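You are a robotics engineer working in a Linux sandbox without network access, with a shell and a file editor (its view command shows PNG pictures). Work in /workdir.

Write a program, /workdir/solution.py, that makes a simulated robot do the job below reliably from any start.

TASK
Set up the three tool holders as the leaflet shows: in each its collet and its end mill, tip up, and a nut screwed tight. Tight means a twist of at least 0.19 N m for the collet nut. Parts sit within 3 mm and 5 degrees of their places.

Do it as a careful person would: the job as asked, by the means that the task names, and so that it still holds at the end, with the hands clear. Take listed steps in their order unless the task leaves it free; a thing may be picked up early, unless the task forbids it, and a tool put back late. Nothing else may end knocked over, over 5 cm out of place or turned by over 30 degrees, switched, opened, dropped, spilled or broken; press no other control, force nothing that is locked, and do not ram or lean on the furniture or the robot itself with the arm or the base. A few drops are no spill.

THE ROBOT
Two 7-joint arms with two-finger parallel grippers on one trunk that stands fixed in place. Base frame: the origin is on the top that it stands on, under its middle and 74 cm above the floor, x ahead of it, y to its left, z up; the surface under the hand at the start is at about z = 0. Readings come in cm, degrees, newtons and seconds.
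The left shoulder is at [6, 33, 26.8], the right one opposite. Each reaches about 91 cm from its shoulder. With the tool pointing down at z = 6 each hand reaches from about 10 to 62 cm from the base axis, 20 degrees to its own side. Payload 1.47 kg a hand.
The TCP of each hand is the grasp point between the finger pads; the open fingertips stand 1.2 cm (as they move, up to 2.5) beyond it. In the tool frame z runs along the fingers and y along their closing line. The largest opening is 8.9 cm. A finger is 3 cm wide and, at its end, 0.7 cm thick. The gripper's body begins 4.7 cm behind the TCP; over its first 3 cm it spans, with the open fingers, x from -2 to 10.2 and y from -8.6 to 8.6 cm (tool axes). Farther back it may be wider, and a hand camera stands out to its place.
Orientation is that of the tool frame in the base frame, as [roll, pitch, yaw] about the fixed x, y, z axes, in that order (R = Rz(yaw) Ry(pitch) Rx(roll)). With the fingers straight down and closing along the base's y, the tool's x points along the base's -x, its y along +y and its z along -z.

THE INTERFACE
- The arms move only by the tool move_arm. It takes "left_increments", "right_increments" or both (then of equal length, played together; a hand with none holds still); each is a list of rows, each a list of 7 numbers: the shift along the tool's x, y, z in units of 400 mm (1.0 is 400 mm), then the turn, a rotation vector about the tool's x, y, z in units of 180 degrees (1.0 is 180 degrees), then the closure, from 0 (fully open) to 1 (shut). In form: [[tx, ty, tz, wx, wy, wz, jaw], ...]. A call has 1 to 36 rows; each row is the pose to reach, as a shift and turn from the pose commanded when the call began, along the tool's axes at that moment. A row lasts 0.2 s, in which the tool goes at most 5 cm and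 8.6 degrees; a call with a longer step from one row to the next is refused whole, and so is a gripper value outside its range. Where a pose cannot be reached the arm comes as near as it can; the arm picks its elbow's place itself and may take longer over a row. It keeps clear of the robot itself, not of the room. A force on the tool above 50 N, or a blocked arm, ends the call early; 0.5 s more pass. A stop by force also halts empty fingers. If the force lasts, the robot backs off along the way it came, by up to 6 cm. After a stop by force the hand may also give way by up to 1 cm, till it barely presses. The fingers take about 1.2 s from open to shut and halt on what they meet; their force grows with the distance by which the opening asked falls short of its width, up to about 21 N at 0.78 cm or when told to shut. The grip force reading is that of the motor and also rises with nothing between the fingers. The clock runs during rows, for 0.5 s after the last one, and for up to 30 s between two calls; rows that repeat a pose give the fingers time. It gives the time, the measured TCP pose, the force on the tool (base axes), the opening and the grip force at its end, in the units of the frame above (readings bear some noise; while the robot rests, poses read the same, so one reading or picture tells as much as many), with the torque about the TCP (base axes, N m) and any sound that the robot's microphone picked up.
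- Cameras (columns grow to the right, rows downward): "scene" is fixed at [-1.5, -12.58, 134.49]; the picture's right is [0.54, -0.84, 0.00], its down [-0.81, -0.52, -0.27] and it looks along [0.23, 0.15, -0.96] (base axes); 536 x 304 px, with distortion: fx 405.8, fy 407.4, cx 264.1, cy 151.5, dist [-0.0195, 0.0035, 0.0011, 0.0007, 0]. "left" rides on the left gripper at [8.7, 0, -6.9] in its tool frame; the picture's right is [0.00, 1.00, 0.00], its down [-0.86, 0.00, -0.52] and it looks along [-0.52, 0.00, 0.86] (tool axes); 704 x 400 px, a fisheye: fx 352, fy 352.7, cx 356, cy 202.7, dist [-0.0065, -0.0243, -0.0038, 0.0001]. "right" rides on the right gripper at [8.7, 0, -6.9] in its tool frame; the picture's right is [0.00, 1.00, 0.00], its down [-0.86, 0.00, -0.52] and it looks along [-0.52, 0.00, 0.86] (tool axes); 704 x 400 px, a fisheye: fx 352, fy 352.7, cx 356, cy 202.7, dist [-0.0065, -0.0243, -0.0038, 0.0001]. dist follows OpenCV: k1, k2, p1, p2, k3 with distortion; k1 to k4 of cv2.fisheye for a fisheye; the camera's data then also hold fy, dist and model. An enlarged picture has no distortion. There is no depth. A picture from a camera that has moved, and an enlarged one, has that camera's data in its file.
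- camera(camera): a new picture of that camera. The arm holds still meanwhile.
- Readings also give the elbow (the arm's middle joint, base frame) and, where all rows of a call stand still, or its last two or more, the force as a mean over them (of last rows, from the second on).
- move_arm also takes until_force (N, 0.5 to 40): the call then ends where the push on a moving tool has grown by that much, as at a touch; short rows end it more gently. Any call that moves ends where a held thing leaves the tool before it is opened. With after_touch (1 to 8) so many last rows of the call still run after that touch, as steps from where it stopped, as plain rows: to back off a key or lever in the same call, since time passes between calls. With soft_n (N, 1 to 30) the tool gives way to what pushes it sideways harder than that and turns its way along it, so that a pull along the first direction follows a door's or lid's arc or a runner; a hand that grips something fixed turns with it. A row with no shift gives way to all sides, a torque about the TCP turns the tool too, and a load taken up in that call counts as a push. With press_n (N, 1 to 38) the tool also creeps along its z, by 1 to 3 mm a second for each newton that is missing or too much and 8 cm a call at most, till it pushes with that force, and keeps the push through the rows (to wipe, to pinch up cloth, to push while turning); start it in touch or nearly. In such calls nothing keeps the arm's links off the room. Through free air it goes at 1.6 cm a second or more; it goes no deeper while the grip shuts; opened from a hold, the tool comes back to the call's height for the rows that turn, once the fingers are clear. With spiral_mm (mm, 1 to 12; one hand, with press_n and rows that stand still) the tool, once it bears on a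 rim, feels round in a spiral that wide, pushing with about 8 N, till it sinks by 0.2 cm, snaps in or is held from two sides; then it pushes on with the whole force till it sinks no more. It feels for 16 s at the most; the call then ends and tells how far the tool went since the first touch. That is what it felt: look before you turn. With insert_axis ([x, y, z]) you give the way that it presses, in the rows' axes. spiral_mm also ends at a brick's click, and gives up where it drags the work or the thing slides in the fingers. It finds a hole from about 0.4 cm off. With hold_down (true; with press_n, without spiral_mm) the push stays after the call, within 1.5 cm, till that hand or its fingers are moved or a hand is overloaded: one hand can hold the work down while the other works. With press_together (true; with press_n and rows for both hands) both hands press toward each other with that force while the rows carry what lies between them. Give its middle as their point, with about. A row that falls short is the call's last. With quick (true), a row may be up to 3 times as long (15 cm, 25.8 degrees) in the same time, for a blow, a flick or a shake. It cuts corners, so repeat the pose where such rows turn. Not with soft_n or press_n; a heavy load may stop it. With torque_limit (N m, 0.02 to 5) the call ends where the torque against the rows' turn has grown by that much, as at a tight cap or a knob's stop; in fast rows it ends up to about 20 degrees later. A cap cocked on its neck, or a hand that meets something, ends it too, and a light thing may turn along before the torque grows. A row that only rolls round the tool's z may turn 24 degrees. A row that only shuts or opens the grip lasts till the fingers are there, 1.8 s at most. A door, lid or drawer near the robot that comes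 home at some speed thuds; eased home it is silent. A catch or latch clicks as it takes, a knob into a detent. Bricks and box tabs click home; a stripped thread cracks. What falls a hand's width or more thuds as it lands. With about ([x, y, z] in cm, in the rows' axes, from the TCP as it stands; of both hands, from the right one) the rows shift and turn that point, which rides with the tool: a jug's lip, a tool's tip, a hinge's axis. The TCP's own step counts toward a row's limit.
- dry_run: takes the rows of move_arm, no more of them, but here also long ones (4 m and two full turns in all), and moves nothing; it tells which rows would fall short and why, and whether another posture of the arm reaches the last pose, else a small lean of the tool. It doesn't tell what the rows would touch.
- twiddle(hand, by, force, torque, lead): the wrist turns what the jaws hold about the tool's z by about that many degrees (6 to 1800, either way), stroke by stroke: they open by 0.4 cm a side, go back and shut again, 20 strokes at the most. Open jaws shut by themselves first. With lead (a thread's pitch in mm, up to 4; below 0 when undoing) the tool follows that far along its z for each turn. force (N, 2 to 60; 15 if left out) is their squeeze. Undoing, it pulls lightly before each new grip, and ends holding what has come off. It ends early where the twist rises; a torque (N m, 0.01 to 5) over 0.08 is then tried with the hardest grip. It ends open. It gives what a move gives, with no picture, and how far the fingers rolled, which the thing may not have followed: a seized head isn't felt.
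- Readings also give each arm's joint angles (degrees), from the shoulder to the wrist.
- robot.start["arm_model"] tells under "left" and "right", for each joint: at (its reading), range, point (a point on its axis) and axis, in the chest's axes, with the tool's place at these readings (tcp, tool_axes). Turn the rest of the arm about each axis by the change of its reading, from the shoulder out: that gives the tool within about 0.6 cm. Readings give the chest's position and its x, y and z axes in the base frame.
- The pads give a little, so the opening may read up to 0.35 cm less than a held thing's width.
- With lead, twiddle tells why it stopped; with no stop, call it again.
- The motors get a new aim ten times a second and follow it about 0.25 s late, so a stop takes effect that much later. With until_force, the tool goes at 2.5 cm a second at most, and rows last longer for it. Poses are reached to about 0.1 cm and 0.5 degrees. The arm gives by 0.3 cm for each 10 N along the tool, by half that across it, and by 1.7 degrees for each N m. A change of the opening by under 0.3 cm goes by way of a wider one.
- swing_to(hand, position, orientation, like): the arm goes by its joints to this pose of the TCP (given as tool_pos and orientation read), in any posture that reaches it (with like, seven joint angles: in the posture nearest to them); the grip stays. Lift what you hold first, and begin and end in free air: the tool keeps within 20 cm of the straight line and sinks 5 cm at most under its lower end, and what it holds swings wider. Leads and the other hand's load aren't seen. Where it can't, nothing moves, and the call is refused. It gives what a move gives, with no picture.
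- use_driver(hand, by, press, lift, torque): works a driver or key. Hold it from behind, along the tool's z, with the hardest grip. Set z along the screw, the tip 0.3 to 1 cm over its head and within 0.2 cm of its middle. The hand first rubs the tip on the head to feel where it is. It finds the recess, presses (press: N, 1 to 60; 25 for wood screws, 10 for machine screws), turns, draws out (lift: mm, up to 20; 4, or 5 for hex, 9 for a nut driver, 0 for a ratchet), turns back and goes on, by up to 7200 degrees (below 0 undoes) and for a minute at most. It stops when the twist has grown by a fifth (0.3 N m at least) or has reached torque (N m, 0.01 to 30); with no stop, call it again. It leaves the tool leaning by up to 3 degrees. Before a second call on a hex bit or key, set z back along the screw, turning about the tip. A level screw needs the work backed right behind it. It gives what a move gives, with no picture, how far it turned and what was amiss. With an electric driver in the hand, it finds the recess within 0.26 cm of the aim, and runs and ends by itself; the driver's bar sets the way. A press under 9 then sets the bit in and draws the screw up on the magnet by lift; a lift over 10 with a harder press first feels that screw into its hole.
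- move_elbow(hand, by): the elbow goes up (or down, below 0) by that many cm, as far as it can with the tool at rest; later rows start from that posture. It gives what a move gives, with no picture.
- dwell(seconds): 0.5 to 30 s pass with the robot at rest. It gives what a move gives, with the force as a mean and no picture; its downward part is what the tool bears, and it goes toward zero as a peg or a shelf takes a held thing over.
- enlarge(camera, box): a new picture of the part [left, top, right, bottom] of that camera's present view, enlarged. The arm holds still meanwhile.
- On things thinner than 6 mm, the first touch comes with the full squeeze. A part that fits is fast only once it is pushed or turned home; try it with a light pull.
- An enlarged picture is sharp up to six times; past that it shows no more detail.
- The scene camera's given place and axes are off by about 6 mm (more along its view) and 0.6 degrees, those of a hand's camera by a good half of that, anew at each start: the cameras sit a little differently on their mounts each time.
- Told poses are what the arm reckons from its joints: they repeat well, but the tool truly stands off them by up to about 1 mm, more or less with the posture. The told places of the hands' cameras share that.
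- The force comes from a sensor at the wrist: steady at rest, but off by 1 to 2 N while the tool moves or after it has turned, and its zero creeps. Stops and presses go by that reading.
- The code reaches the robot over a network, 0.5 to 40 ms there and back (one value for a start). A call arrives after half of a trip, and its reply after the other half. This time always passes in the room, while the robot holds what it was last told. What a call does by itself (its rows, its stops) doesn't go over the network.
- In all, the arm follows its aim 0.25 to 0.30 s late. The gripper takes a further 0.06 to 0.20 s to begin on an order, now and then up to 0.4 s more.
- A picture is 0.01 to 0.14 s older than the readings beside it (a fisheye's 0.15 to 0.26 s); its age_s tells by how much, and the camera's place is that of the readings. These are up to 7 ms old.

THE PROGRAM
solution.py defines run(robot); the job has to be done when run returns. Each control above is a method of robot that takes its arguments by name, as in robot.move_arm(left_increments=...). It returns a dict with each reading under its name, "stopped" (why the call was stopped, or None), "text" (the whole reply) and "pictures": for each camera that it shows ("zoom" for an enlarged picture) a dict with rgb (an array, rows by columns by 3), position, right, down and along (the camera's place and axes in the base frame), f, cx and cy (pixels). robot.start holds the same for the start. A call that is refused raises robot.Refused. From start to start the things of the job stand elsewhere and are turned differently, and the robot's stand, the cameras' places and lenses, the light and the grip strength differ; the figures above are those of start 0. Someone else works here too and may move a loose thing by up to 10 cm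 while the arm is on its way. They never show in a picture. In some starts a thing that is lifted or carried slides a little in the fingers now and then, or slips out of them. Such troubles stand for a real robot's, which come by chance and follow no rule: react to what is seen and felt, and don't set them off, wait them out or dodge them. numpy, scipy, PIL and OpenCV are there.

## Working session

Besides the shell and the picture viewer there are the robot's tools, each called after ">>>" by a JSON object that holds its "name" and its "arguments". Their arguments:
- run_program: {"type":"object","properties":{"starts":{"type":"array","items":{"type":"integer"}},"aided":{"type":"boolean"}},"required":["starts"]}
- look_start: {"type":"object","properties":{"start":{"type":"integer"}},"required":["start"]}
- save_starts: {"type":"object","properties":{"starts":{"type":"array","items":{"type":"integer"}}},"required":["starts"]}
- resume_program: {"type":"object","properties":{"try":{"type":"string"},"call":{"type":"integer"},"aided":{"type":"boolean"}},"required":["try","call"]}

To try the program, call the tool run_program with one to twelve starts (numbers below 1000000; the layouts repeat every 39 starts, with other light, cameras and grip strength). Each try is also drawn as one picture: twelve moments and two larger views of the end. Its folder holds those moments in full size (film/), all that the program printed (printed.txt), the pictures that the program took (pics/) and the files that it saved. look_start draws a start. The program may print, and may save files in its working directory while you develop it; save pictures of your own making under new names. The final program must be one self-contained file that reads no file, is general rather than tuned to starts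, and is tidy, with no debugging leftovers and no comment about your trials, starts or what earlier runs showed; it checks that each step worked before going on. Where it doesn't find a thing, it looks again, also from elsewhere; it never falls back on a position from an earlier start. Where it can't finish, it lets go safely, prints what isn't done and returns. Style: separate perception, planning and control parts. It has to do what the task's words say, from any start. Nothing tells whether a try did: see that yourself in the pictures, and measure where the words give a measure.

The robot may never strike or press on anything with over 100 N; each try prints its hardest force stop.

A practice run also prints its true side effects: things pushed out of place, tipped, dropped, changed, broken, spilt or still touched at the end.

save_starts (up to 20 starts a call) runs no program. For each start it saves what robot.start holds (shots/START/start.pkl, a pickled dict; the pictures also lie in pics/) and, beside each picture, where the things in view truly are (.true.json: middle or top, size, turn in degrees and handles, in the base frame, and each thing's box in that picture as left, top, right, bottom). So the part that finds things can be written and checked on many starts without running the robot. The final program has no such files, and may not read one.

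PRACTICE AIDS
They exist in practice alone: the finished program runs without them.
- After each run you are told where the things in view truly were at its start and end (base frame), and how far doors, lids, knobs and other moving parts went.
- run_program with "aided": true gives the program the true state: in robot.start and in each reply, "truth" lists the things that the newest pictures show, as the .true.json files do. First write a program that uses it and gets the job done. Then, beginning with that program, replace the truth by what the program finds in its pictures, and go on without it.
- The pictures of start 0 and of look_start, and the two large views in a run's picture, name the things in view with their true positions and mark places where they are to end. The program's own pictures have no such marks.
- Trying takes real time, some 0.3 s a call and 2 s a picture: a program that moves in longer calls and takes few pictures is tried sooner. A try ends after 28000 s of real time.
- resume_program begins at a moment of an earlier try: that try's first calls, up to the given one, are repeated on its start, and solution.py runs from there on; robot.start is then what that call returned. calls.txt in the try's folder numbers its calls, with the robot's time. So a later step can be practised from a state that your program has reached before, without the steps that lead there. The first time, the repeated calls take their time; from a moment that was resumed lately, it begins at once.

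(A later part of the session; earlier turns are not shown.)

>>> {"name": "run_program", "arguments": {"starts": [248,249,250,251,252,253,254,255,256,257,258,259]}}

```text
start 248: the program ran to its end; ended at 805 s after 448 calls; force stops 0; side effects: none; picture: runs/035_start248/film.png
truly, at the start (base frame, cm): setting block middle [24.1, -4.3, 6.7], turned -165.0 degrees; small collet middle [22.7, 15.1, 2.9], turned -34.0 degrees; small end mill middle [26.9, -26.5, 4.6], turned -90.0 degrees; medium collet middle [48.1, 14.5, 2.1], turned -165.0 degrees; medium end mill middle [33.9, -29.5, 5.0], turned -90.0 degrees; large collet middle [48.3, 22.5, 2.1], turned -98.0 degrees; large end mill middle [40.9, -32.5, 5.4], turned -90.0 degrees; collet nut middle [41.7, 33.8, 1.1], turned 27.0 degrees; collet nut middle [40.6, 17.3, 2.0], turned 155.0 degrees; collet nut middle [19.2, 22.4, 1.1], turned -109.0 degrees; leaflet middle [65.3, -0.6, 13.3], turned -86.0 degrees; end mill board middle [33.5, -29.5, 1.7], turned -90.0 degrees; blue t-shirt middle [61.9, -44.3, 4.4], its own corners (two of the hem, then the upper outer ends) [[61.8, -32.0, 0.2], [62.6, -46.2, 0.1], [52.3, -34.1, 0.1], [67.6, -37.1, 0.1]], the middle of its top edge [58.5, -57.9, 0.5], 13% lying open; collet board middle [33.5, 20.5, 0.9], turned -90.0 degrees
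truly, at the end (base frame, cm): setting block middle [24.1, -4.3, 6.7], turned -165.0 degrees; small collet middle [31.3, 1.4, 12.4], turned -67.0 degrees; small end mill middle [26.9, -26.5, 4.6], turned -90.0 degrees; medium collet middle [25.5, -9.7, 12.4], turned -112.0 degrees; medium end mill middle [33.9, -29.5, 5.0], turned -90.0 degrees; large collet middle [14.9, -3.0, 12.4], turned 75.0 degrees; large end mill middle [40.9, -32.5, 5.4], turned -90.0 degrees; collet nut middle [41.7, 33.8, 1.1], turned 27.0 degrees; collet nut middle [40.6, 17.3, 2.0], turned 155.0 degrees; collet nut middle [19.2, 22.4, 1.1], turned -109.0 degrees; end mill board middle [33.5, -29.5, 1.7], turned -90.0 degrees; collet board middle [33.5, 20.5, 0.9], turned -90.0 degrees; grey t-shirt middle [61.2, 35.2, 5.2], its own corners (two of the hem, then the upper outer ends) [[58.5, 26.4, 0.2], [60.3, 31.2, 0.1], [67.6, 24.9, 1.7], [65.7, 28.0, 0.5]], the middle of its top edge [61.2, 37.9, 9.8], 10% lying open; blue t-shirt middle [61.9, -44.3, 4.4], its own corners (two of the hem, then the upper outer ends) [[61.8, -32.0, 0.2], [62.6, -46.2, 0.1], [52.3, -34.1, 0.1], [67.6, -37.1, 0.1]], the middle of its top edge [58.5, -57.9, 0.5], 13% lying open
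small collet: it is not seen to sit properly in the holder
medium collet: it is not seen where it was
medium collet: it is not seen to sit properly in the holder
large collet: it has slipped out of the fingers
large collet: it has slipped out of the fingers
large collet: it is not seen to sit properly in the holder
Giving up: no way is found to take the small collet to its holder
Not done: the small holder lacks its collet; the small holder lacks its end mill; the small holder lacks its nut; the medium holder lacks its end mill; the medium holder lacks its nut; the large holder lacks its end mill; the large holder lacks its nut; the nut of the small holder is not tight; the nut of the medium holder is not tight; the nut of the large holder is not tight

start 249: the program ran to its end; ended at 827 s after 395 calls; force stops 0; side effects: none; picture: runs/035_start249/film.png
truly, at the start (base frame, cm): setting block middle [28.9, 8.4, 6.7], turned -170.0 degrees; small collet middle [47.8, 22.4, 2.1], turned 4.0 degrees; small end mill middle [27.0, -16.2, 4.6], turned -85.0 degrees; medium collet middle [30.2, 33.8, 3.0], turned 111.0 degrees; medium end mill middle [34.2, -18.6, 5.0], turned -85.0 degrees; large collet middle [49.4, 1.9, 2.1], turned 106.0 degrees; large end mill middle [41.4, -21.0, 5.4], turned -85.0 degrees; collet nut middle [25.4, 40.6, 1.6], turned -73.0 degrees; collet nut middle [20.4, 26.0, 1.5], turned -7.0 degrees; collet nut middle [47.1, 42.1, 1.1], turned -13.0 degrees; end mill board middle [33.8, -18.6, 1.7], turned -85.0 degrees; blue t-shirt middle [61.9, -34.3, 4.4], its own corners (two of the hem, then the upper outer ends) [[61.8, -22.0, 0.2], [62.6, -36.2, 0.1], [52.3, -24.1, 0.1], [67.6, -27.1, 0.1]],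 the middle of its top edge [58.5, -47.9, 0.5], 13% lying open; leaflet middle [63.5, 11.2, 13.3], turned -89.0 degrees; collet board middle [33.5, 30.5, 0.9], turned -90.0 degrees
truly, at the end (base frame, cm): setting block middle [28.9, 8.4, 6.7], turned -170.0 degrees; small collet middle [36.6, 13.5, 12.4], turned 17.0 degrees; small end mill middle [36.6, 13.5, 14.1], turned -65.0 degrees; medium collet middle [29.8, 2.9, 12.4], turned 74.0 degrees; medium end mill middle [29.9, 2.9, 14.5], turned -56.0 degrees; large collet middle [19.9, 10.5, 12.4], turned 91.0 degrees; large end mill middle [19.9, 10.5, 14.9], turned -33.0 degrees; collet nut middle [29.8, 2.9, 13.3], turned 147.0 degrees; collet nut middle [19.9, 10.6, 13.3], turned -18.0 degrees; collet nut middle [36.6, 13.5, 13.3], turned 25.0 degrees; collet board middle [33.5, 30.5, 0.9], turned -90.0 degrees; end mill board middle [33.8, -18.6, 1.7], turned -85.0 degrees; grey t-shirt middle [61.1, 45.3, 5.1], its own corners (two of the hem, then the upper outer ends) [[58.5, 36.4, 0.2], [60.3, 41.2, 0.1], [67.5, 34.9, 1.7], [65.7, 38.0, 0.5]], the middle of its top edge [61.1, 48.0, 9.7], 10% lying open; blue t-shirt middle [61.9, -34.3, 4.4], its own corners (two of the hem, then the upper outer ends) [[61.8, -22.0, 0.2], [62.6, -36.2, 0.1], [52.3, -24.1, 0.1], [67.6, -27.1, 0.1]], the middle of its top edge [58.5, -47.9, 0.5], 13% lying open
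nut: it is not seen where it was
All three holders are set up and tight.

start 250: the program ran to its end; ended at 872 s after 394 calls; force stops 0; side effects: none; picture: runs/035_start250/film.png
truly, at the start (base frame, cm): setting block middle [26.4, 5.4, 6.7], turned -79.0 degrees; small collet middle [27.5, 41.8, 2.1], turned 132.0 degrees; small end mill middle [26.9, -16.5, 4.6], turned -90.0 degrees; medium collet middle [46.4, 35.4, 2.1], turned -165.0 degrees; medium end mill middle [33.9, -19.5, 5.0], turned -90.0 degrees; large collet middle [48.6, 5.8, 2.1], turned 121.0 degrees; large end mill middle [40.9, -22.5, 5.4], turned -90.0 degrees; collet nut middle [18.2, 35.3, 1.1], turned 144.0 degrees; collet nut middle [47.3, 16.3, 1.1], turned 169.0 degrees; collet nut middle [40.6, 42.2, 1.1], turned 28.0 degrees; leaflet middle [64.0, 1.1, 13.3], turned -85.0 degrees; end mill board middle [33.5, -19.5, 1.7], turned -90.0 degrees; blue t-shirt middle [61.9, -34.3, 4.4], its own corners (two of the hem, then the upper outer ends) [[61.8, -22.0, 0.2], [62.6, -36.2, 0.1], [52.3, -24.1, 0.1], [67.6, -27.1, 0.1]], the middle of its top edge [58.5, -47.9, 0.5], 13% lying open; collet board middle [33.5, 30.5, 0.9], turned -90.0 degrees; window housing middle [54.5, -10.5, 73.6], turned -90.0 degrees; axle nut middle [47.5, -44.0, 72.5], turned -90.0 degrees
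truly, at the end (base frame, cm): setting block middle [26.4, 5.4, 6.7], turned -79.0 degrees; small collet middle [21.2, 13.1, 12.4], turned -7.0 degrees; medium collet middle [31.9, 6.4, 12.4], turned 135.0 degrees; medium end mill middle [31.9, 6.4, 14.5], turned -60.0 degrees; large collet middle [24.5, -3.6, 12.4], turned 98.0 degrees; large end mill middle [24.5, -3.6, 14.9], turned -48.0 degrees; collet nut middle [24.5, -3.6, 13.3], turned 137.0 degrees; collet nut middle [21.2, 13.1, 13.3], turned 168.0 degrees; collet nut middle [31.9, 6.5, 13.3], turned -106.0 degrees; collet board middle [33.5, 30.5, 0.9], turned -90.0 degrees; end mill board middle [33.5, -19.5, 1.7], turned -90.0 degrees; grey t-shirt middle [61.4, 45.2, 5.4], its own corners (two of the hem, then the upper outer ends) [[58.5, 36.4, 0.2], [60.3, 41.2, 0.1], [67.5, 34.9, 1.6], [65.7, 38.0, 0.5]], the middle of its top edge [61.9, 48.2, 9.8], 10% lying open; blue t-shirt middle [61.9, -34.3, 4.4], its own corners (two of the hem, then the upper outer ends) [[61.8, -22.0, 0.2], [62.6, -36.2, 0.1], [52.3, -24.1, 0.1], [67.6, -27.1, 0.1]], the middle of its top edge [58.5, -47.9, 0.5], 13% lying open
All three holders are set up and tight.

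start 251: the program ran to its end; ended at 863 s after 400 calls; force stops 0; side effects: none; picture: runs/035_start251/film.png
truly, at the start (base frame, cm): setting block middle [32.9, 1.6, 6.7], turned -92.0 degrees; small collet middle [46.7, 19.7, 2.1], turned -173.0 degrees; small end mill middle [26.9, -21.5, 4.6], turned -90.0 degrees; medium collet middle [38.7, 22.3, 2.9], turned 38.0 degrees; medium end mill middle [33.9, -24.5, 5.0], turned -90.0 degrees; large collet middle [49.1, 1.8, 2.1], turned -88.0 degrees; large end mill middle [40.9, -27.5, 5.4], turned -90.0 degrees; collet nut middle [33.9, 37.0, 1.1], turned 43.0 degrees; collet nut middle [17.9, 5.7, 1.1], turned 113.0 degrees; collet nut middle [24.1, 37.2, 1.1], turned 59.0 degrees; leaflet middle [64.2, -3.3, 13.3], turned -87.0 degrees; end mill board middle [33.5, -24.5, 1.7], turned -90.0 degrees; blue t-shirt middle [61.9, -39.3, 4.4], its own corners (two of the hem, then the upper outer ends) [[61.8, -27.0, 0.2], [62.6, -41.2, 0.1], [52.3, -29.1, 0.1], [67.6, -32.1, 0.1]], the middle of its top edge [58.5, -52.9, 0.5], 13% lying open; collet board middle [33.5, 25.5, 0.9], turned -90.0 degrees
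truly, at the end (base frame, cm): setting block middle [32.9, 1.6, 6.7], turned -92.0 degrees; small collet middle [29.5, 10.2, 12.4], turned -160.0 degrees; small end mill middle [29.5, 10.2, 14.1], turned -72.0 degrees; medium collet middle [38.4, 1.5, 12.4], turned 36.0 degrees; medium end mill middle [38.4, 1.4, 14.5], turned -54.0 degrees; large collet middle [29.0, -6.8, 12.4], turned -106.0 degrees; large end mill middle [29.0, -6.8, 14.9], turned -54.0 degrees; collet nut middle [38.4, 1.5, 13.3], turned -78.0 degrees; collet nut middle [29.5, 10.2, 13.3], turned 92.0 degrees; collet nut middle [29.0, -6.8, 13.3], turned 1.0 degrees; collet board middle [33.5, 25.5, 0.9], turned -90.0 degrees; end mill board middle [33.5, -24.5, 1.7], turned -90.0 degrees; grey t-shirt middle [61.4, 40.2, 5.4], its own corners (two of the hem, then the upper outer ends) [[58.5, 31.4, 0.2], [60.3, 36.2, 0.1], [67.5, 29.9, 1.7], [65.7, 33.0, 0.5]], the middle of its top edge [61.9, 43.2, 9.8], 10% lying open; blue t-shirt middle [61.9, -39.3, 4.4], its own corners (two of the hem, then the upper outer ends) [[61.8, -27.0, 0.2], [62.6, -41.2, 0.1], [52.3, -29.1, 0.1], [67.6, -32.1, 0.1]], the middle of its top edge [58.5, -52.9, 0.5], 13% lying open
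small collet: it is not seen where it was
All three holders are set up and tight.

start 252: the program ran to its end; ended at 837 s after 387 calls; force stops 0; side effects: none; picture: runs/035_start252/film.png
truly, at the start (base frame, cm): setting block middle [28.1, 2.7, 6.7], turned 93.0 degrees; small collet middle [15.9, 30.4, 2.1], turned 104.0 degrees; small end mill middle [21.9, -16.5, 4.6], turned -90.0 degrees; medium collet middle [12.5, 8.9, 2.1], turned -117.0 degrees; medium end mill middle [28.9, -19.5, 5.0], turned -90.0 degrees; large collet middle [43.3, 6.4, 2.1], turned -130.0 degrees; large end mill middle [35.9, -22.5, 5.4], turned -90.0 degrees; collet nut middle [18.8, 41.4, 1.6], turned -61.0 degrees; collet nut middle [36.9, 42.3, 1.1], turned -56.0 degrees; collet nut middle [15.6, 23.4, 1.6], turned -87.0 degrees; leaflet middle [58.1, 12.9, 13.3], turned -90.0 degrees; blue t-shirt middle [56.9, -34.3, 4.4], its own corners (two of the hem, then the upper outer ends) [[56.8, -22.0, 0.2], [57.6, -36.2, 0.1], [47.3, -24.2, 0.1], [62.6, -27.2, 0.1]], the middle of its top edge [53.5, -48.0, 0.5], 13% lying open; collet board middle [28.5, 31.0, 0.9], turned -90.0 degrees; end mill board middle [28.5, -19.5, 1.7], turned -90.0 degrees; grey t-shirt middle [56.4, 45.2, 5.4], its own corners (two of the hem, then the upper outer ends) [[53.5, 36.4, 0.2], [55.3, 41.2, 0.1], [62.6, 34.9, 1.7], [60.7, 37.9, 0.5]], the middle of its top edge [56.9, 48.1, 9.8], 10% lying open; axle nut middle [42.5, -44.0, 72.5], turned -90.0 degrees
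truly, at the end (base frame, cm): setting block middle [28.1, 2.7, 6.7], turned 93.0 degrees; small collet middle [32.2, -5.6, 12.4], turned 139.0 degrees; medium collet middle [22.6, 2.5, 12.4], turned 174.0 degrees; medium end mill middle [22.6, 2.5, 14.5], turned -61.0 degrees; large collet middle [31.4, 11.4, 12.4], turned -129.0 degrees; large end mill middle [31.4, 11.4, 14.9], turned -48.0 degrees; collet nut middle [22.6, 2.4, 13.3], turned 179.0 degrees; collet nut middle [32.2, -5.6, 13.3], turned 156.0 degrees; collet nut middle [31.4, 11.4, 13.3], turned -76.0 degrees; collet board middle [28.5, 31.0, 0.9], turned -90.0 degrees; grey t-shirt middle [56.4, 45.2, 5.4], its own corners (two of the hem, then the upper outer ends) [[53.5, 36.4, 0.2], [55.3, 41.2, 0.1], [62.6, 34.9, 1.7], [60.7, 37.9, 0.5]], the middle of its top edge [56.9, 48.1, 9.8], 10% lying open; end mill board middle [28.5, -19.5, 1.7], turned -90.0 degrees; blue t-shirt middle [56.9, -34.3, 4.4], its own corners (two of the hem, then the upper outer ends) [[56.8, -22.0, 0.2], [57.6, -36.2, 0.1], [47.3, -24.2, 0.1], [62.6, -27.2, 0.1]], the middle of its top edge [53.5, -48.0, 0.5], 13% lying open
All three holders are set up and tight.

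start 253: the program ran to its end; ended at 970 s after 421 calls; force stops 0; side effects: none; picture: runs/035_start253/film.png
truly, at the start (base frame, cm): setting block middle [35.3, -5.1, 6.7], turned -165.0 degrees; small collet middle [26.1, 19.8, 2.9], turned -54.0 degrees; small end mill middle [29.6, -26.2, 4.6], turned -100.0 degrees; medium collet middle [38.1, 8.1, 1.5], turned 7.0 degrees; medium end mill middle [36.0, -30.4, 5.0], turned -100.0 degrees; large collet middle [47.0, 22.8, 2.1], turned 25.0 degrees; large end mill middle [42.3, -34.7, 5.4], turned -100.0 degrees; collet nut middle [26.3, 29.5, 1.8], turned 143.0 degrees; collet nut middle [18.0, 27.8, 1.1], turned -98.0 degrees; collet nut middle [41.3, 31.3, 1.5], turned 80.0 degrees; blue t-shirt middle [61.9, -44.3, 4.4], its own corners (two of the hem, then the upper outer ends) [[61.8, -32.0, 0.2], [62.6, -46.2, 0.1], [52.3, -34.1, 0.1], [67.6, -37.1, 0.1]], the middle of its top edge [58.5, -57.9, 0.5], 13% lying open; end mill board middle [35.6, -30.4, 1.7], turned -100.0 degrees; leaflet middle [64.6, -7.0, 13.3], turned -92.0 degrees; collet board middle [33.5, 20.5, 0.9], turned -90.0 degrees
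truly, at the end (base frame, cm): setting block middle [35.3, -5.1, 6.7], turned -165.0 degrees; small collet middle [42.6, 0.6, 12.4], turned 4.0 degrees; small end mill middle [42.6, 0.6, 14.1], turned -76.0 degrees; medium collet middle [36.7, -10.5, 12.4], turned -145.0 degrees; medium end mill middle [36.7, -10.5, 14.5], turned -66.0 degrees; large collet middle [26.2, -3.8, 12.4], turned -34.0 degrees; large end mill middle [26.2, -3.8, 14.9], turned -42.0 degrees; collet nut middle [36.7, -10.5, 13.3], turned 81.0 degrees; collet nut middle [26.2, -3.8, 13.3], turned -73.0 degrees; collet nut middle [42.6, 0.6, 13.3], turned -51.0 degrees; end mill board middle [35.5, -30.4, 1.7], turned -100.0 degrees; collet board middle [33.5, 20.5, 0.9], turned -90.0 degrees; grey t-shirt middle [61.4, 35.2, 5.4], its own corners (two of the hem, then the upper outer ends) [[58.5, 26.4, 0.2], [60.3, 31.2, 0.1], [67.5, 24.9, 1.7], [65.7, 28.0, 0.5]], the middle of its top edge [61.9, 38.2, 9.8], 10% lying open; blue t-shirt middle [61.9, -44.3, 4.4], its own corners (two of the hem, then the upper outer ends) [[61.8, -32.0, 0.2], [62.6, -46.2, 0.1], [52.3, -34.1, 0.1], [67.6, -37.1, 0.1]], the middle of its top edge [58.5, -57.9, 0.5], 13% lying open
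All three holders are set up and tight.

start 254: the program ran to its end; ended at 922 s after 422 calls; force stops 0; side effects: none; picture: runs/035_start254/film.png
truly, at the start (base frame, cm): setting block middle [33.2, 4.7, 6.7], turned -82.0 degrees; small collet middle [44.1, 41.3, 2.1], turned -5.0 degrees; small end mill middle [26.9, -16.5, 4.6], turned -90.0 degrees; medium collet middle [17.6, 0.5, 2.1], turned -135.0 degrees; medium end mill middle [33.9, -19.5, 5.0], turned -90.0 degrees; large collet middle [34.6, 42.5, 1.5], turned -180.0 degrees; large end mill middle [40.9, -22.5, 5.4], turned -90.0 degrees; collet nut middle [37.1, 27.5, 2.0], turned 163.0 degrees; collet nut middle [18.5, 34.7, 1.1], turned -94.0 degrees; collet nut middle [27.0, 42.6, 1.1], turned 118.0 degrees; end mill board middle [33.5, -19.5, 1.7], turned -90.0 degrees; collet board middle [33.5, 30.5, 0.9], turned -90.0 degrees; leaflet middle [67.2, 1.9, 13.3], turned -90.0 degrees; blue t-shirt middle [61.9, -34.3, 4.4], its own corners (two of the hem, then the upper outer ends) [[61.8, -22.0, 0.2], [62.6, -36.2, 0.1], [52.3, -24.2, 0.1], [67.6, -27.2, 0.1]], the middle of its top edge [58.5, -48.0, 0.5], 13% lying open
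truly, at the end (base frame, cm): setting block middle [33.2, 4.7, 6.7], turned -82.0 degrees; small collet middle [28.5, 12.6, 12.4], turned -131.0 degrees; small end mill middle [28.5, 12.6, 14.1], turned -64.0 degrees; medium end mill middle [38.7, 5.4, 14.5], turned -70.0 degrees; large collet middle [30.8, -4.2, 12.4], turned -65.0 degrees; large end mill middle [30.7, -4.2, 14.9], turned -55.0 degrees; collet nut middle [28.5, 12.6, 13.3], turned 113.0 degrees; collet nut middle [30.8, -4.2, 13.3], turned -89.0 degrees; collet nut middle [38.7, 5.4, 13.3], turned -7.0 degrees; collet board middle [33.5, 30.5, 0.9], turned -90.0 degrees; end mill board middle [33.5, -19.5, 1.7], turned -90.0 degrees; grey t-shirt middle [61.4, 45.2, 5.4], its own corners (two of the hem, then the upper outer ends) [[58.5, 36.4, 0.2], [60.3, 41.2, 0.1], [67.6, 34.9, 1.7], [65.7, 37.9, 0.5]], the middle of its top edge [61.9, 48.1, 9.8], 10% lying open; blue t-shirt middle [61.9, -34.3, 4.4], its own corners (two of the hem, then the upper outer ends) [[61.8, -22.0, 0.2], [62.6, -36.2, 0.1], [52.3, -24.2, 0.1], [67.6, -27.2, 0.1]], the middle of its top edge [58.5, -48.0, 0.5], 13% lying open
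large collet: it is not seen where it was
All three holders are set up and tight.

start 255: the program ran to its end; ended at 932 s after 413 calls; force stops 0; side effects: none; picture: runs/035_start255/film.png
truly, at the start (base frame, cm): setting block middle [22.1, -10.3, 6.7], turned 21.0 degrees; small collet middle [48.3, 0.2, 2.1], turned 121.0 degrees; small end mill middle [28.3, -31.1, 4.6], turned -93.0 degrees; medium collet middle [44.3, -12.3, 2.1], turned -136.0 degrees; medium end mill middle [35.1, -34.4, 5.0], turned -93.0 degrees; large collet middle [47.4, 26.0, 2.1], turned -19.0 degrees; large end mill middle [42.0, -37.7, 5.4], turned -93.0 degrees; collet nut middle [27.2, 13.0, 2.0], turned 86.0 degrees; collet nut middle [19.1, 25.8, 1.1], turned 69.0 degrees; collet nut middle [35.9, 29.6, 1.1], turned 13.0 degrees; leaflet middle [65.4, -12.2, 13.3], turned -87.0 degrees; collet board middle [33.0, 15.6, 0.9], turned -92.0 degrees; end mill board middle [34.7, -34.4, 1.7], turned -93.0 degrees; blue t-shirt middle [61.9, -49.3, 4.4], its own corners (two of the hem, then the upper outer ends) [[61.8, -37.0, 0.2], [62.6, -51.2, 0.1], [52.3, -39.1, 0.1], [67.6, -42.1, 0.1]], the middle of its top edge [58.5, -62.9, 0.5], 13% lying open
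truly, at the end (base frame, cm): setting block middle [22.1, -10.3, 6.7], turned 21.0 degrees; small collet middle [15.5, -16.7, 12.4], turned 173.0 degrees; small end mill middle [15.5, -16.7, 14.1], turned -45.0 degrees; medium collet middle [20.1, -5.1, 12.4], turned -102.0 degrees; medium end mill middle [20.1, -5.1, 14.5], turned -31.0 degrees; large collet middle [31.4, -10.7, 12.4], turned -44.0 degrees; large end mill middle [31.4, -10.6, 14.9], turned -47.0 degrees; collet nut middle [15.5, -16.7, 13.3], turned 98.0 degrees; collet nut middle [31.4, -10.7, 13.3], turned 111.0 degrees; collet nut middle [20.2, -5.1, 13.3], turned -5.0 degrees; end mill board middle [34.7, -34.4, 1.7], turned -93.0 degrees; collet board middle [33.0, 15.6, 0.9], turned -92.0 degrees; blue t-shirt middle [61.9, -49.3, 4.4], its own corners (two of the hem, then the upper outer ends) [[61.8, -37.0, 0.2], [62.6, -51.2, 0.1], [52.3, -39.1, 0.1], [67.6, -42.1, 0.1]], the middle of its top edge [58.5, -62.9, 0.5], 13% lying open; grey t-shirt middle [61.3, 30.2, 5.3], its own corners (two of the hem, then the upper outer ends) [[58.5, 21.4, 0.2], [60.3, 26.2, 0.1], [67.5, 19.9, 1.6], [65.7, 23.0, 0.5]], the middle of its top edge [61.5, 33.0, 9.7], 10% lying open
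large collet: it is not seen where it was
All three holders are set up and tight.

start 256: the program ran to its end; ended at 956 s after 429 calls; force stops 0; side effects: none; picture: runs/035_start256/film.png
truly, at the start (base frame, cm): setting block middle [33.0, 4.1, 6.7], turned -78.0 degrees; small collet middle [12.0, 20.4, 2.1], turned 89.0 degrees; small end mill middle [21.9, -16.5, 4.6], turned -90.0 degrees; medium collet middle [43.4, 24.5, 2.1], turned -34.0 degrees; medium end mill middle [28.9, -19.5, 5.0], turned -90.0 degrees; large collet middle [34.7, 23.2, 2.9], turned -105.0 degrees; large end mill middle [35.9, -22.5, 5.4], turned -90.0 degrees; collet nut middle [16.7, 39.9, 1.6], turned -67.0 degrees; collet nut middle [30.7, 42.7, 1.1], turned 139.0 degrees; collet nut middle [15.9, 29.8, 1.6], turned -80.0 degrees; end mill board middle [28.5, -19.5, 1.7], turned -90.0 degrees; blue t-shirt middle [56.9, -34.3, 4.4], its own corners (two of the hem, then the upper outer ends) [[56.8, -22.0, 0.2], [57.6, -36.2, 0.1], [47.3, -24.1, 0.1], [62.6, -27.1, 0.1]], the middle of its top edge [53.5, -47.9, 0.5], 13% lying open; leaflet middle [60.9, 4.7, 13.3], turned -93.0 degrees; collet board middle [28.5, 30.5, 0.9], turned -90.0 degrees
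truly, at the end (base frame, cm): setting block middle [33.0, 4.1, 6.7], turned -78.0 degrees; small collet middle [27.6, 11.7, 12.4], turned 132.0 degrees; small end mill middle [27.6, 11.7, 14.1], turned -78.0 degrees; medium collet middle [38.4, 5.3, 12.4], turned -71.0 degrees; medium end mill middle [38.4, 5.3, 14.5], turned -62.0 degrees; large collet middle [31.2, -4.9, 12.4], turned -76.0 degrees; large end mill middle [31.2, -4.9, 14.9], turned -55.0 degrees; collet nut middle [38.4, 5.3, 13.3], turned -80.0 degrees; collet nut middle [27.6, 11.7, 13.3], turned 4.0 degrees; collet nut middle [31.1, -4.9, 13.3], turned -14.0 degrees; collet board middle [28.5, 30.5, 0.9], turned -90.0 degrees; grey t-shirt middle [56.4, 45.2, 5.4], its own corners (two of the hem, then the upper outer ends) [[53.5, 36.4, 0.2], [55.3, 41.2, 0.1], [62.5, 34.9, 1.6], [60.7, 38.0, 0.5]], the middle of its top edge [56.9, 48.2, 9.8], 10% lying open; end mill board middle [28.5, -19.5, 1.7], turned -90.0 degrees; blue t-shirt middle [56.9, -34.3, 4.4], its own corners (two of the hem, then the upper outer ends) [[56.8, -22.0, 0.2], [57.6, -36.2, 0.1], [47.3, -24.1, 0.1], [62.6, -27.1, 0.1]], the middle of its top edge [53.5, -47.9, 0.5], 13% lying open
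nut: it sits in the fingers otherwise than planned for
All three holders are set up and tight.

start 257: the program ran to its end; ended at 907 s after 424 calls; force stops 0; side effects: none; picture: runs/035_start257/film.png
truly, at the start (base frame, cm): setting block middle [33.8, 0.1, 6.7], turned -85.0 degrees; small collet middle [17.0, -4.5, 2.1], turned -171.0 degrees; small end mill middle [27.4, -21.2, 4.6], turned -95.0 degrees; medium collet middle [20.1, 27.1, 2.1], turned 4.0 degrees; medium end mill middle [34.1, -24.9, 5.0], turned -95.0 degrees; large collet middle [29.0, 23.3, 2.9], turned 0.0 degrees; large end mill middle [40.8, -28.5, 5.4], turned -95.0 degrees; collet nut middle [30.3, 36.2, 1.5], turned -123.0 degrees; collet nut middle [38.7, 37.9, 1.1], turned -93.0 degrees; collet nut middle [20.3, 33.7, 1.5], turned -118.0 degrees; blue t-shirt middle [61.9, -39.3, 4.4], its own corners (two of the hem, then the upper outer ends) [[61.8, -27.0, 0.2], [62.6, -41.2, 0.1], [52.3, -29.1, 0.1], [67.6, -32.1, 0.1]], the middle of its top edge [58.5, -52.9, 0.5], 13% lying open; end mill board middle [33.7, -24.8, 1.7], turned -95.0 degrees; leaflet middle [61.8, -0.6, 13.3], turned -100.0 degrees; collet board middle [33.5, 25.5, 0.9], turned -90.0 degrees
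truly, at the end (base frame, cm): setting block middle [33.8, 0.1, 6.7], turned -85.0 degrees; small collet middle [29.4, 8.2, 12.4], turned -167.0 degrees; small end mill middle [29.4, 8.2, 14.1], turned -61.0 degrees; medium collet middle [39.3, 0.6, 12.4], turned 13.0 degrees; medium end mill middle [39.3, 0.6, 14.5], turned -66.0 degrees; large collet middle [30.9, -8.7, 12.4], turned -103.0 degrees; large end mill middle [30.9, -8.7, 14.9], turned -59.0 degrees; collet nut middle [39.3, 0.6, 13.3], turned 110.0 degrees; collet nut middle [29.4, 8.2, 13.3], turned 143.0 degrees; collet nut middle [30.9, -8.7, 13.3], turned -83.0 degrees; collet board middle [33.5, 25.5, 0.9], turned -90.0 degrees; end mill board middle [33.7, -24.8, 1.7], turned -96.0 degrees; grey t-shirt middle [61.4, 40.2, 5.4], its own corners (two of the hem, then the upper outer ends) [[58.5, 31.4, 0.2], [60.3, 36.2, 0.1], [67.5, 29.9, 1.7], [65.7, 33.0, 0.5]], the middle of its top edge [61.9, 43.2, 9.8], 10% lying open; blue t-shirt middle [61.9, -39.3, 4.4], its own corners (two of the hem, then the upper outer ends) [[61.8, -27.0, 0.2], [62.6, -41.2, 0.1], [52.3, -29.1, 0.1], [67.6, -32.1, 0.1]], the middle of its top edge [58.5, -52.9, 0.5], 13% lying open
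large collet: it has slipped out of the fingers
nut: it has slipped out of the fingers
All three holders are set up and tight.

start 258: the program ran to its end; ended at 842 s after 394 calls; force stops 0; side effects: none; picture: runs/035_start258/film.png
truly, at the start (base frame, cm): setting block middle [33.1, 8.2, 6.7], turned -176.0 degrees; small collet middle [41.7, 44.5, 2.1], turned -112.0 degrees; small end mill middle [26.9, -16.5, 4.6], turned -90.0 degrees; medium collet middle [18.6, 38.9, 2.1], turned -91.0 degrees; medium end mill middle [33.9, -19.5, 5.0], turned -90.0 degrees; large collet middle [33.6, -6.4, 2.1], turned 179.0 degrees; large end mill middle [40.9, -22.5, 5.4], turned -90.0 degrees; collet nut middle [17.0, 33.1, 1.1], turned -11.0 degrees; collet nut middle [24.1, 43.2, 1.1], turned 88.0 degrees; collet nut middle [50.0, 30.5, 1.1], turned -73.0 degrees; end mill board middle [33.5, -19.5, 1.7], turned -90.0 degrees; collet board middle [33.5, 30.5, 0.9], turned -90.0 degrees; leaflet middle [65.1, 4.7, 13.3], turned -90.0 degrees; blue t-shirt middle [61.9, -34.3, 4.4], its own corners (two of the hem, then the upper outer ends) [[61.8, -22.0, 0.2], [62.6, -36.2, 0.1], [52.3, -24.2, 0.1], [67.6, -27.2, 0.1]], the middle of its top edge [58.5, -48.0, 0.5], 13% lying open
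truly, at the end (base frame, cm): setting block middle [33.1, 8.2, 6.7], turned -176.0 degrees; small collet middle [41.3, 12.4, 12.4], turned -158.0 degrees; small end mill middle [41.3, 12.4, 14.1], turned -80.0 degrees; medium collet middle [33.4, 2.6, 12.4], turned -126.0 degrees; medium end mill middle [33.4, 2.6, 14.5], turned -67.0 degrees; large collet middle [24.3, 11.2, 12.4], turned -172.0 degrees; large end mill middle [24.4, 11.2, 14.9], turned -34.0 degrees; collet nut middle [24.3, 11.2, 13.3], turned -22.0 degrees; collet nut middle [33.4, 2.7, 13.3], turned -10.0 degrees; collet nut middle [41.3, 12.4, 13.3], turned -99.0 degrees; collet board middle [33.5, 30.5, 0.9], turned -90.0 degrees; end mill board middle [33.5, -19.5, 1.7], turned -90.0 degrees; grey t-shirt middle [61.4, 45.2, 5.4], its own corners (two of the hem, then the upper outer ends) [[58.5, 36.4, 0.2], [60.3, 41.2, 0.1], [67.5, 34.9, 1.6], [65.7, 37.9, 0.5]], the middle of its top edge [61.8, 48.1, 9.8], 10% lying open; blue t-shirt middle [61.9, -34.3, 4.4], its own corners (two of the hem, then the upper outer ends) [[61.8, -22.0, 0.2], [62.6, -36.2, 0.1], [52.3, -24.2, 0.1], [67.6, -27.2, 0.1]], the middle of its top edge [58.5, -48.0, 0.5], 13% lying open
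All three holders are set up and tight.

start 259: the program ran to its end; ended at 844 s after 402 calls; force stops 0; side effects: none; picture: runs/035_start259/film.png
truly, at the start (base frame, cm): setting block middle [32.6, -4.5, 6.7], turned -86.0 degrees; small collet middle [38.9, 13.3, 2.9], turned -16.0 degrees; small end mill middle [27.6, -26.4, 4.6], turned -87.0 degrees; medium collet middle [17.0, 10.8, 2.1], turned -12.0 degrees; medium end mill middle [34.8, -29.0, 5.0], turned -87.0 degrees; large collet middle [25.8, 28.6, 2.9], turned 90.0 degrees; large end mill middle [42.0, -31.6, 5.4], turned -87.0 degrees; collet nut middle [48.1, 17.8, 1.1], turned -89.0 degrees; collet nut middle [35.1, 33.6, 1.1], turned -96.0 degrees; collet nut middle [27.2, 14.8, 2.0], turned -171.0 degrees; leaflet middle [64.9, 0.5, 13.3], turned -87.0 degrees; end mill board middle [34.4, -29.0, 1.7], turned -87.0 degrees; collet board middle [33.5, 20.5, 0.9], turned -90.0 degrees; blue t-shirt middle [61.9, -44.3, 4.4], its own corners (two of the hem, then the upper outer ends) [[61.8, -32.0, 0.2], [62.6, -46.2, 0.1], [52.3, -34.1, 0.1], [67.6, -37.1, 0.1]], the middle of its top edge [58.5, -57.9, 0.5], 13% lying open; grey t-shirt middle [61.4, 35.2, 5.4], its own corners (two of the hem, then the upper outer ends) [[58.5, 26.4, 0.2], [60.3, 31.2, 0.1], [67.5, 24.9, 1.7], [65.7, 28.0, 0.5]], the middle of its top edge [61.9, 38.2, 9.8], 10% lying open; axle nut middle [47.5, -54.0, 72.5], turned -90.0 degrees
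truly, at the end (base frame, cm): setting block middle [32.6, -4.5, 6.7], turned -86.0 degrees; small collet middle [28.4, 3.7, 12.4], turned 38.0 degrees; small end mill middle [28.4, 3.7, 14.1], turned -42.0 degrees; medium collet middle [38.1, -4.2, 12.4], turned 52.0 degrees; medium end mill middle [38.1, -4.2, 14.5], turned -54.0 degrees; large collet middle [29.5, -13.2, 12.4], turned 83.0 degrees; large end mill middle [29.5, -13.2, 14.9], turned -54.0 degrees; collet nut middle [28.4, 3.7, 13.3], turned -133.0 degrees; collet nut middle [38.1, -4.2, 13.3], turned 144.0 degrees; collet nut middle [29.5, -13.2, 13.3], turned 179.0 degrees; end mill board middle [34.4, -29.0, 1.7], turned -87.0 degrees; collet board middle [33.5, 20.5, 0.9], turned -90.0 degrees; grey t-shirt middle [61.4, 35.2, 5.4], its own corners (two of the hem, then the upper outer ends) [[58.5, 26.4, 0.2], [60.3, 31.2, 0.1], [67.5, 24.9, 1.7], [65.7, 28.0, 0.5]], the middle of its top edge [61.9, 38.2, 9.8], 10% lying open; blue t-shirt middle [61.9, -44.3, 4.4], its own corners (two of the hem, then the upper outer ends) [[61.8, -32.0, 0.2], [62.6, -46.2, 0.1], [52.3, -34.1, 0.1], [67.6, -37.1, 0.1]], the middle of its top edge [58.5, -57.9, 0.5], 13% lying open
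medium collet: it is not seen where it was
All three holders are set up and tight.
```

```bash
cd /workdir; ls runs | tail -30; wc -l src/*.py; cat runs/035_start248/printed.txt; cat tmp/pp.py; cat build.sh
```

```text
030_start232
030_start233
030_start234
030_start235
031_start236
031_start237
031_start238
031_start239
031_start240
031_start241
031_start242
031_start243
031_start244
031_start245
031_start246
031_start247
032_start236
034_start236
035_start248
035_start249
035_start250
035_start251
035_start252
035_start253
035_start254
035_start255
035_start256
035_start257
035_start258
035_start259
   139 src/a_geo.py
   216 src/b_dims.py
   181 src/c_fit.py
   331 src/d_parts.py
   220 src/e_scene.py
   233 src/f_arm.py
   307 src/g_plan.py
   152 src/h_hand.py
   279 src/i_crew.py
   346 src/j_job.py
  2404 total
small collet: it is not seen to sit properly in the holder
medium collet: it is not seen where it was
medium collet: it is not seen to sit properly in the holder
large collet: it has slipped out of the fingers
large collet: it has slipped out of the fingers
large collet: it is not seen to sit properly in the holder
Giving up: no way is found to take the small collet to its holder
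Not done: the small holder lacks its collet; the small holder lacks its end mill; the small holder lacks its nut; the medium holder lacks its end mill; the medium holder lacks its nut; the large holder lacks its end mill; the large holder lacks its nut; the nut of the small holder is not tight; the nut of the medium holder is not tight; the nut of the large holder is not tight
# pictures of an unlogged run between two robot times
import sys,glob,cv2,numpy as np,re
d='/workdir/runs/'+sys.argv[1]; t0,t1=map(float,sys.argv[2:4])
calls=[c for c in (l.split() for l in open(d+'/calls.txt')) if c and c[0].isdigit()]
pc=[c for c in calls if c[3].startswith(('enlarge','camera'))]
fs=sorted((f for f in glob.glob(d+'/pics/*.png') if not f.split('/')[-1].startswith('000')),key=lambda f:int(f.split('/')[-1].split('_')[0]))
assert len(fs)==len(pc),(len(fs),len(pc))
ims=[]
for c,f in zip(pc,fs):
    if t0<=float(c[1])<=t1:
        im=cv2.imread(f); im=cv2.resize(im,(int(im.shape[1]*280/im.shape[0]),280),interpolation=cv2.INTER_AREA)
        cv2.putText(im,c[1]+' '+f.split('/')[-1][:3],(4,20),0,0.6,(0,0,255),2); ims.append(im)
rows=[[]]
for im in ims:
    if sum(i.shape[1] for i in rows[-1])+im.shape[1]>1970: rows.append([])
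    rows[-1].append(im)
cv2.imwrite('/workdir/tmp/o.png',np.vstack([np.pad(np.hstack(r),((0,0),(0,1970-sum(i.shape[1] for i in r)),(0,0))) for r in rows]))
print(' '.join('%s:%s'%(c[1],c[3][:2]) for c in calls if t0<=float(c[1])<=t1))
cd /workdir; cat src/*.py tmp/dbg.py "$@" > solution.py; (cd /tmp && python -c "import sys; sys.path.insert(0,'/workdir'); import solution"); date
```

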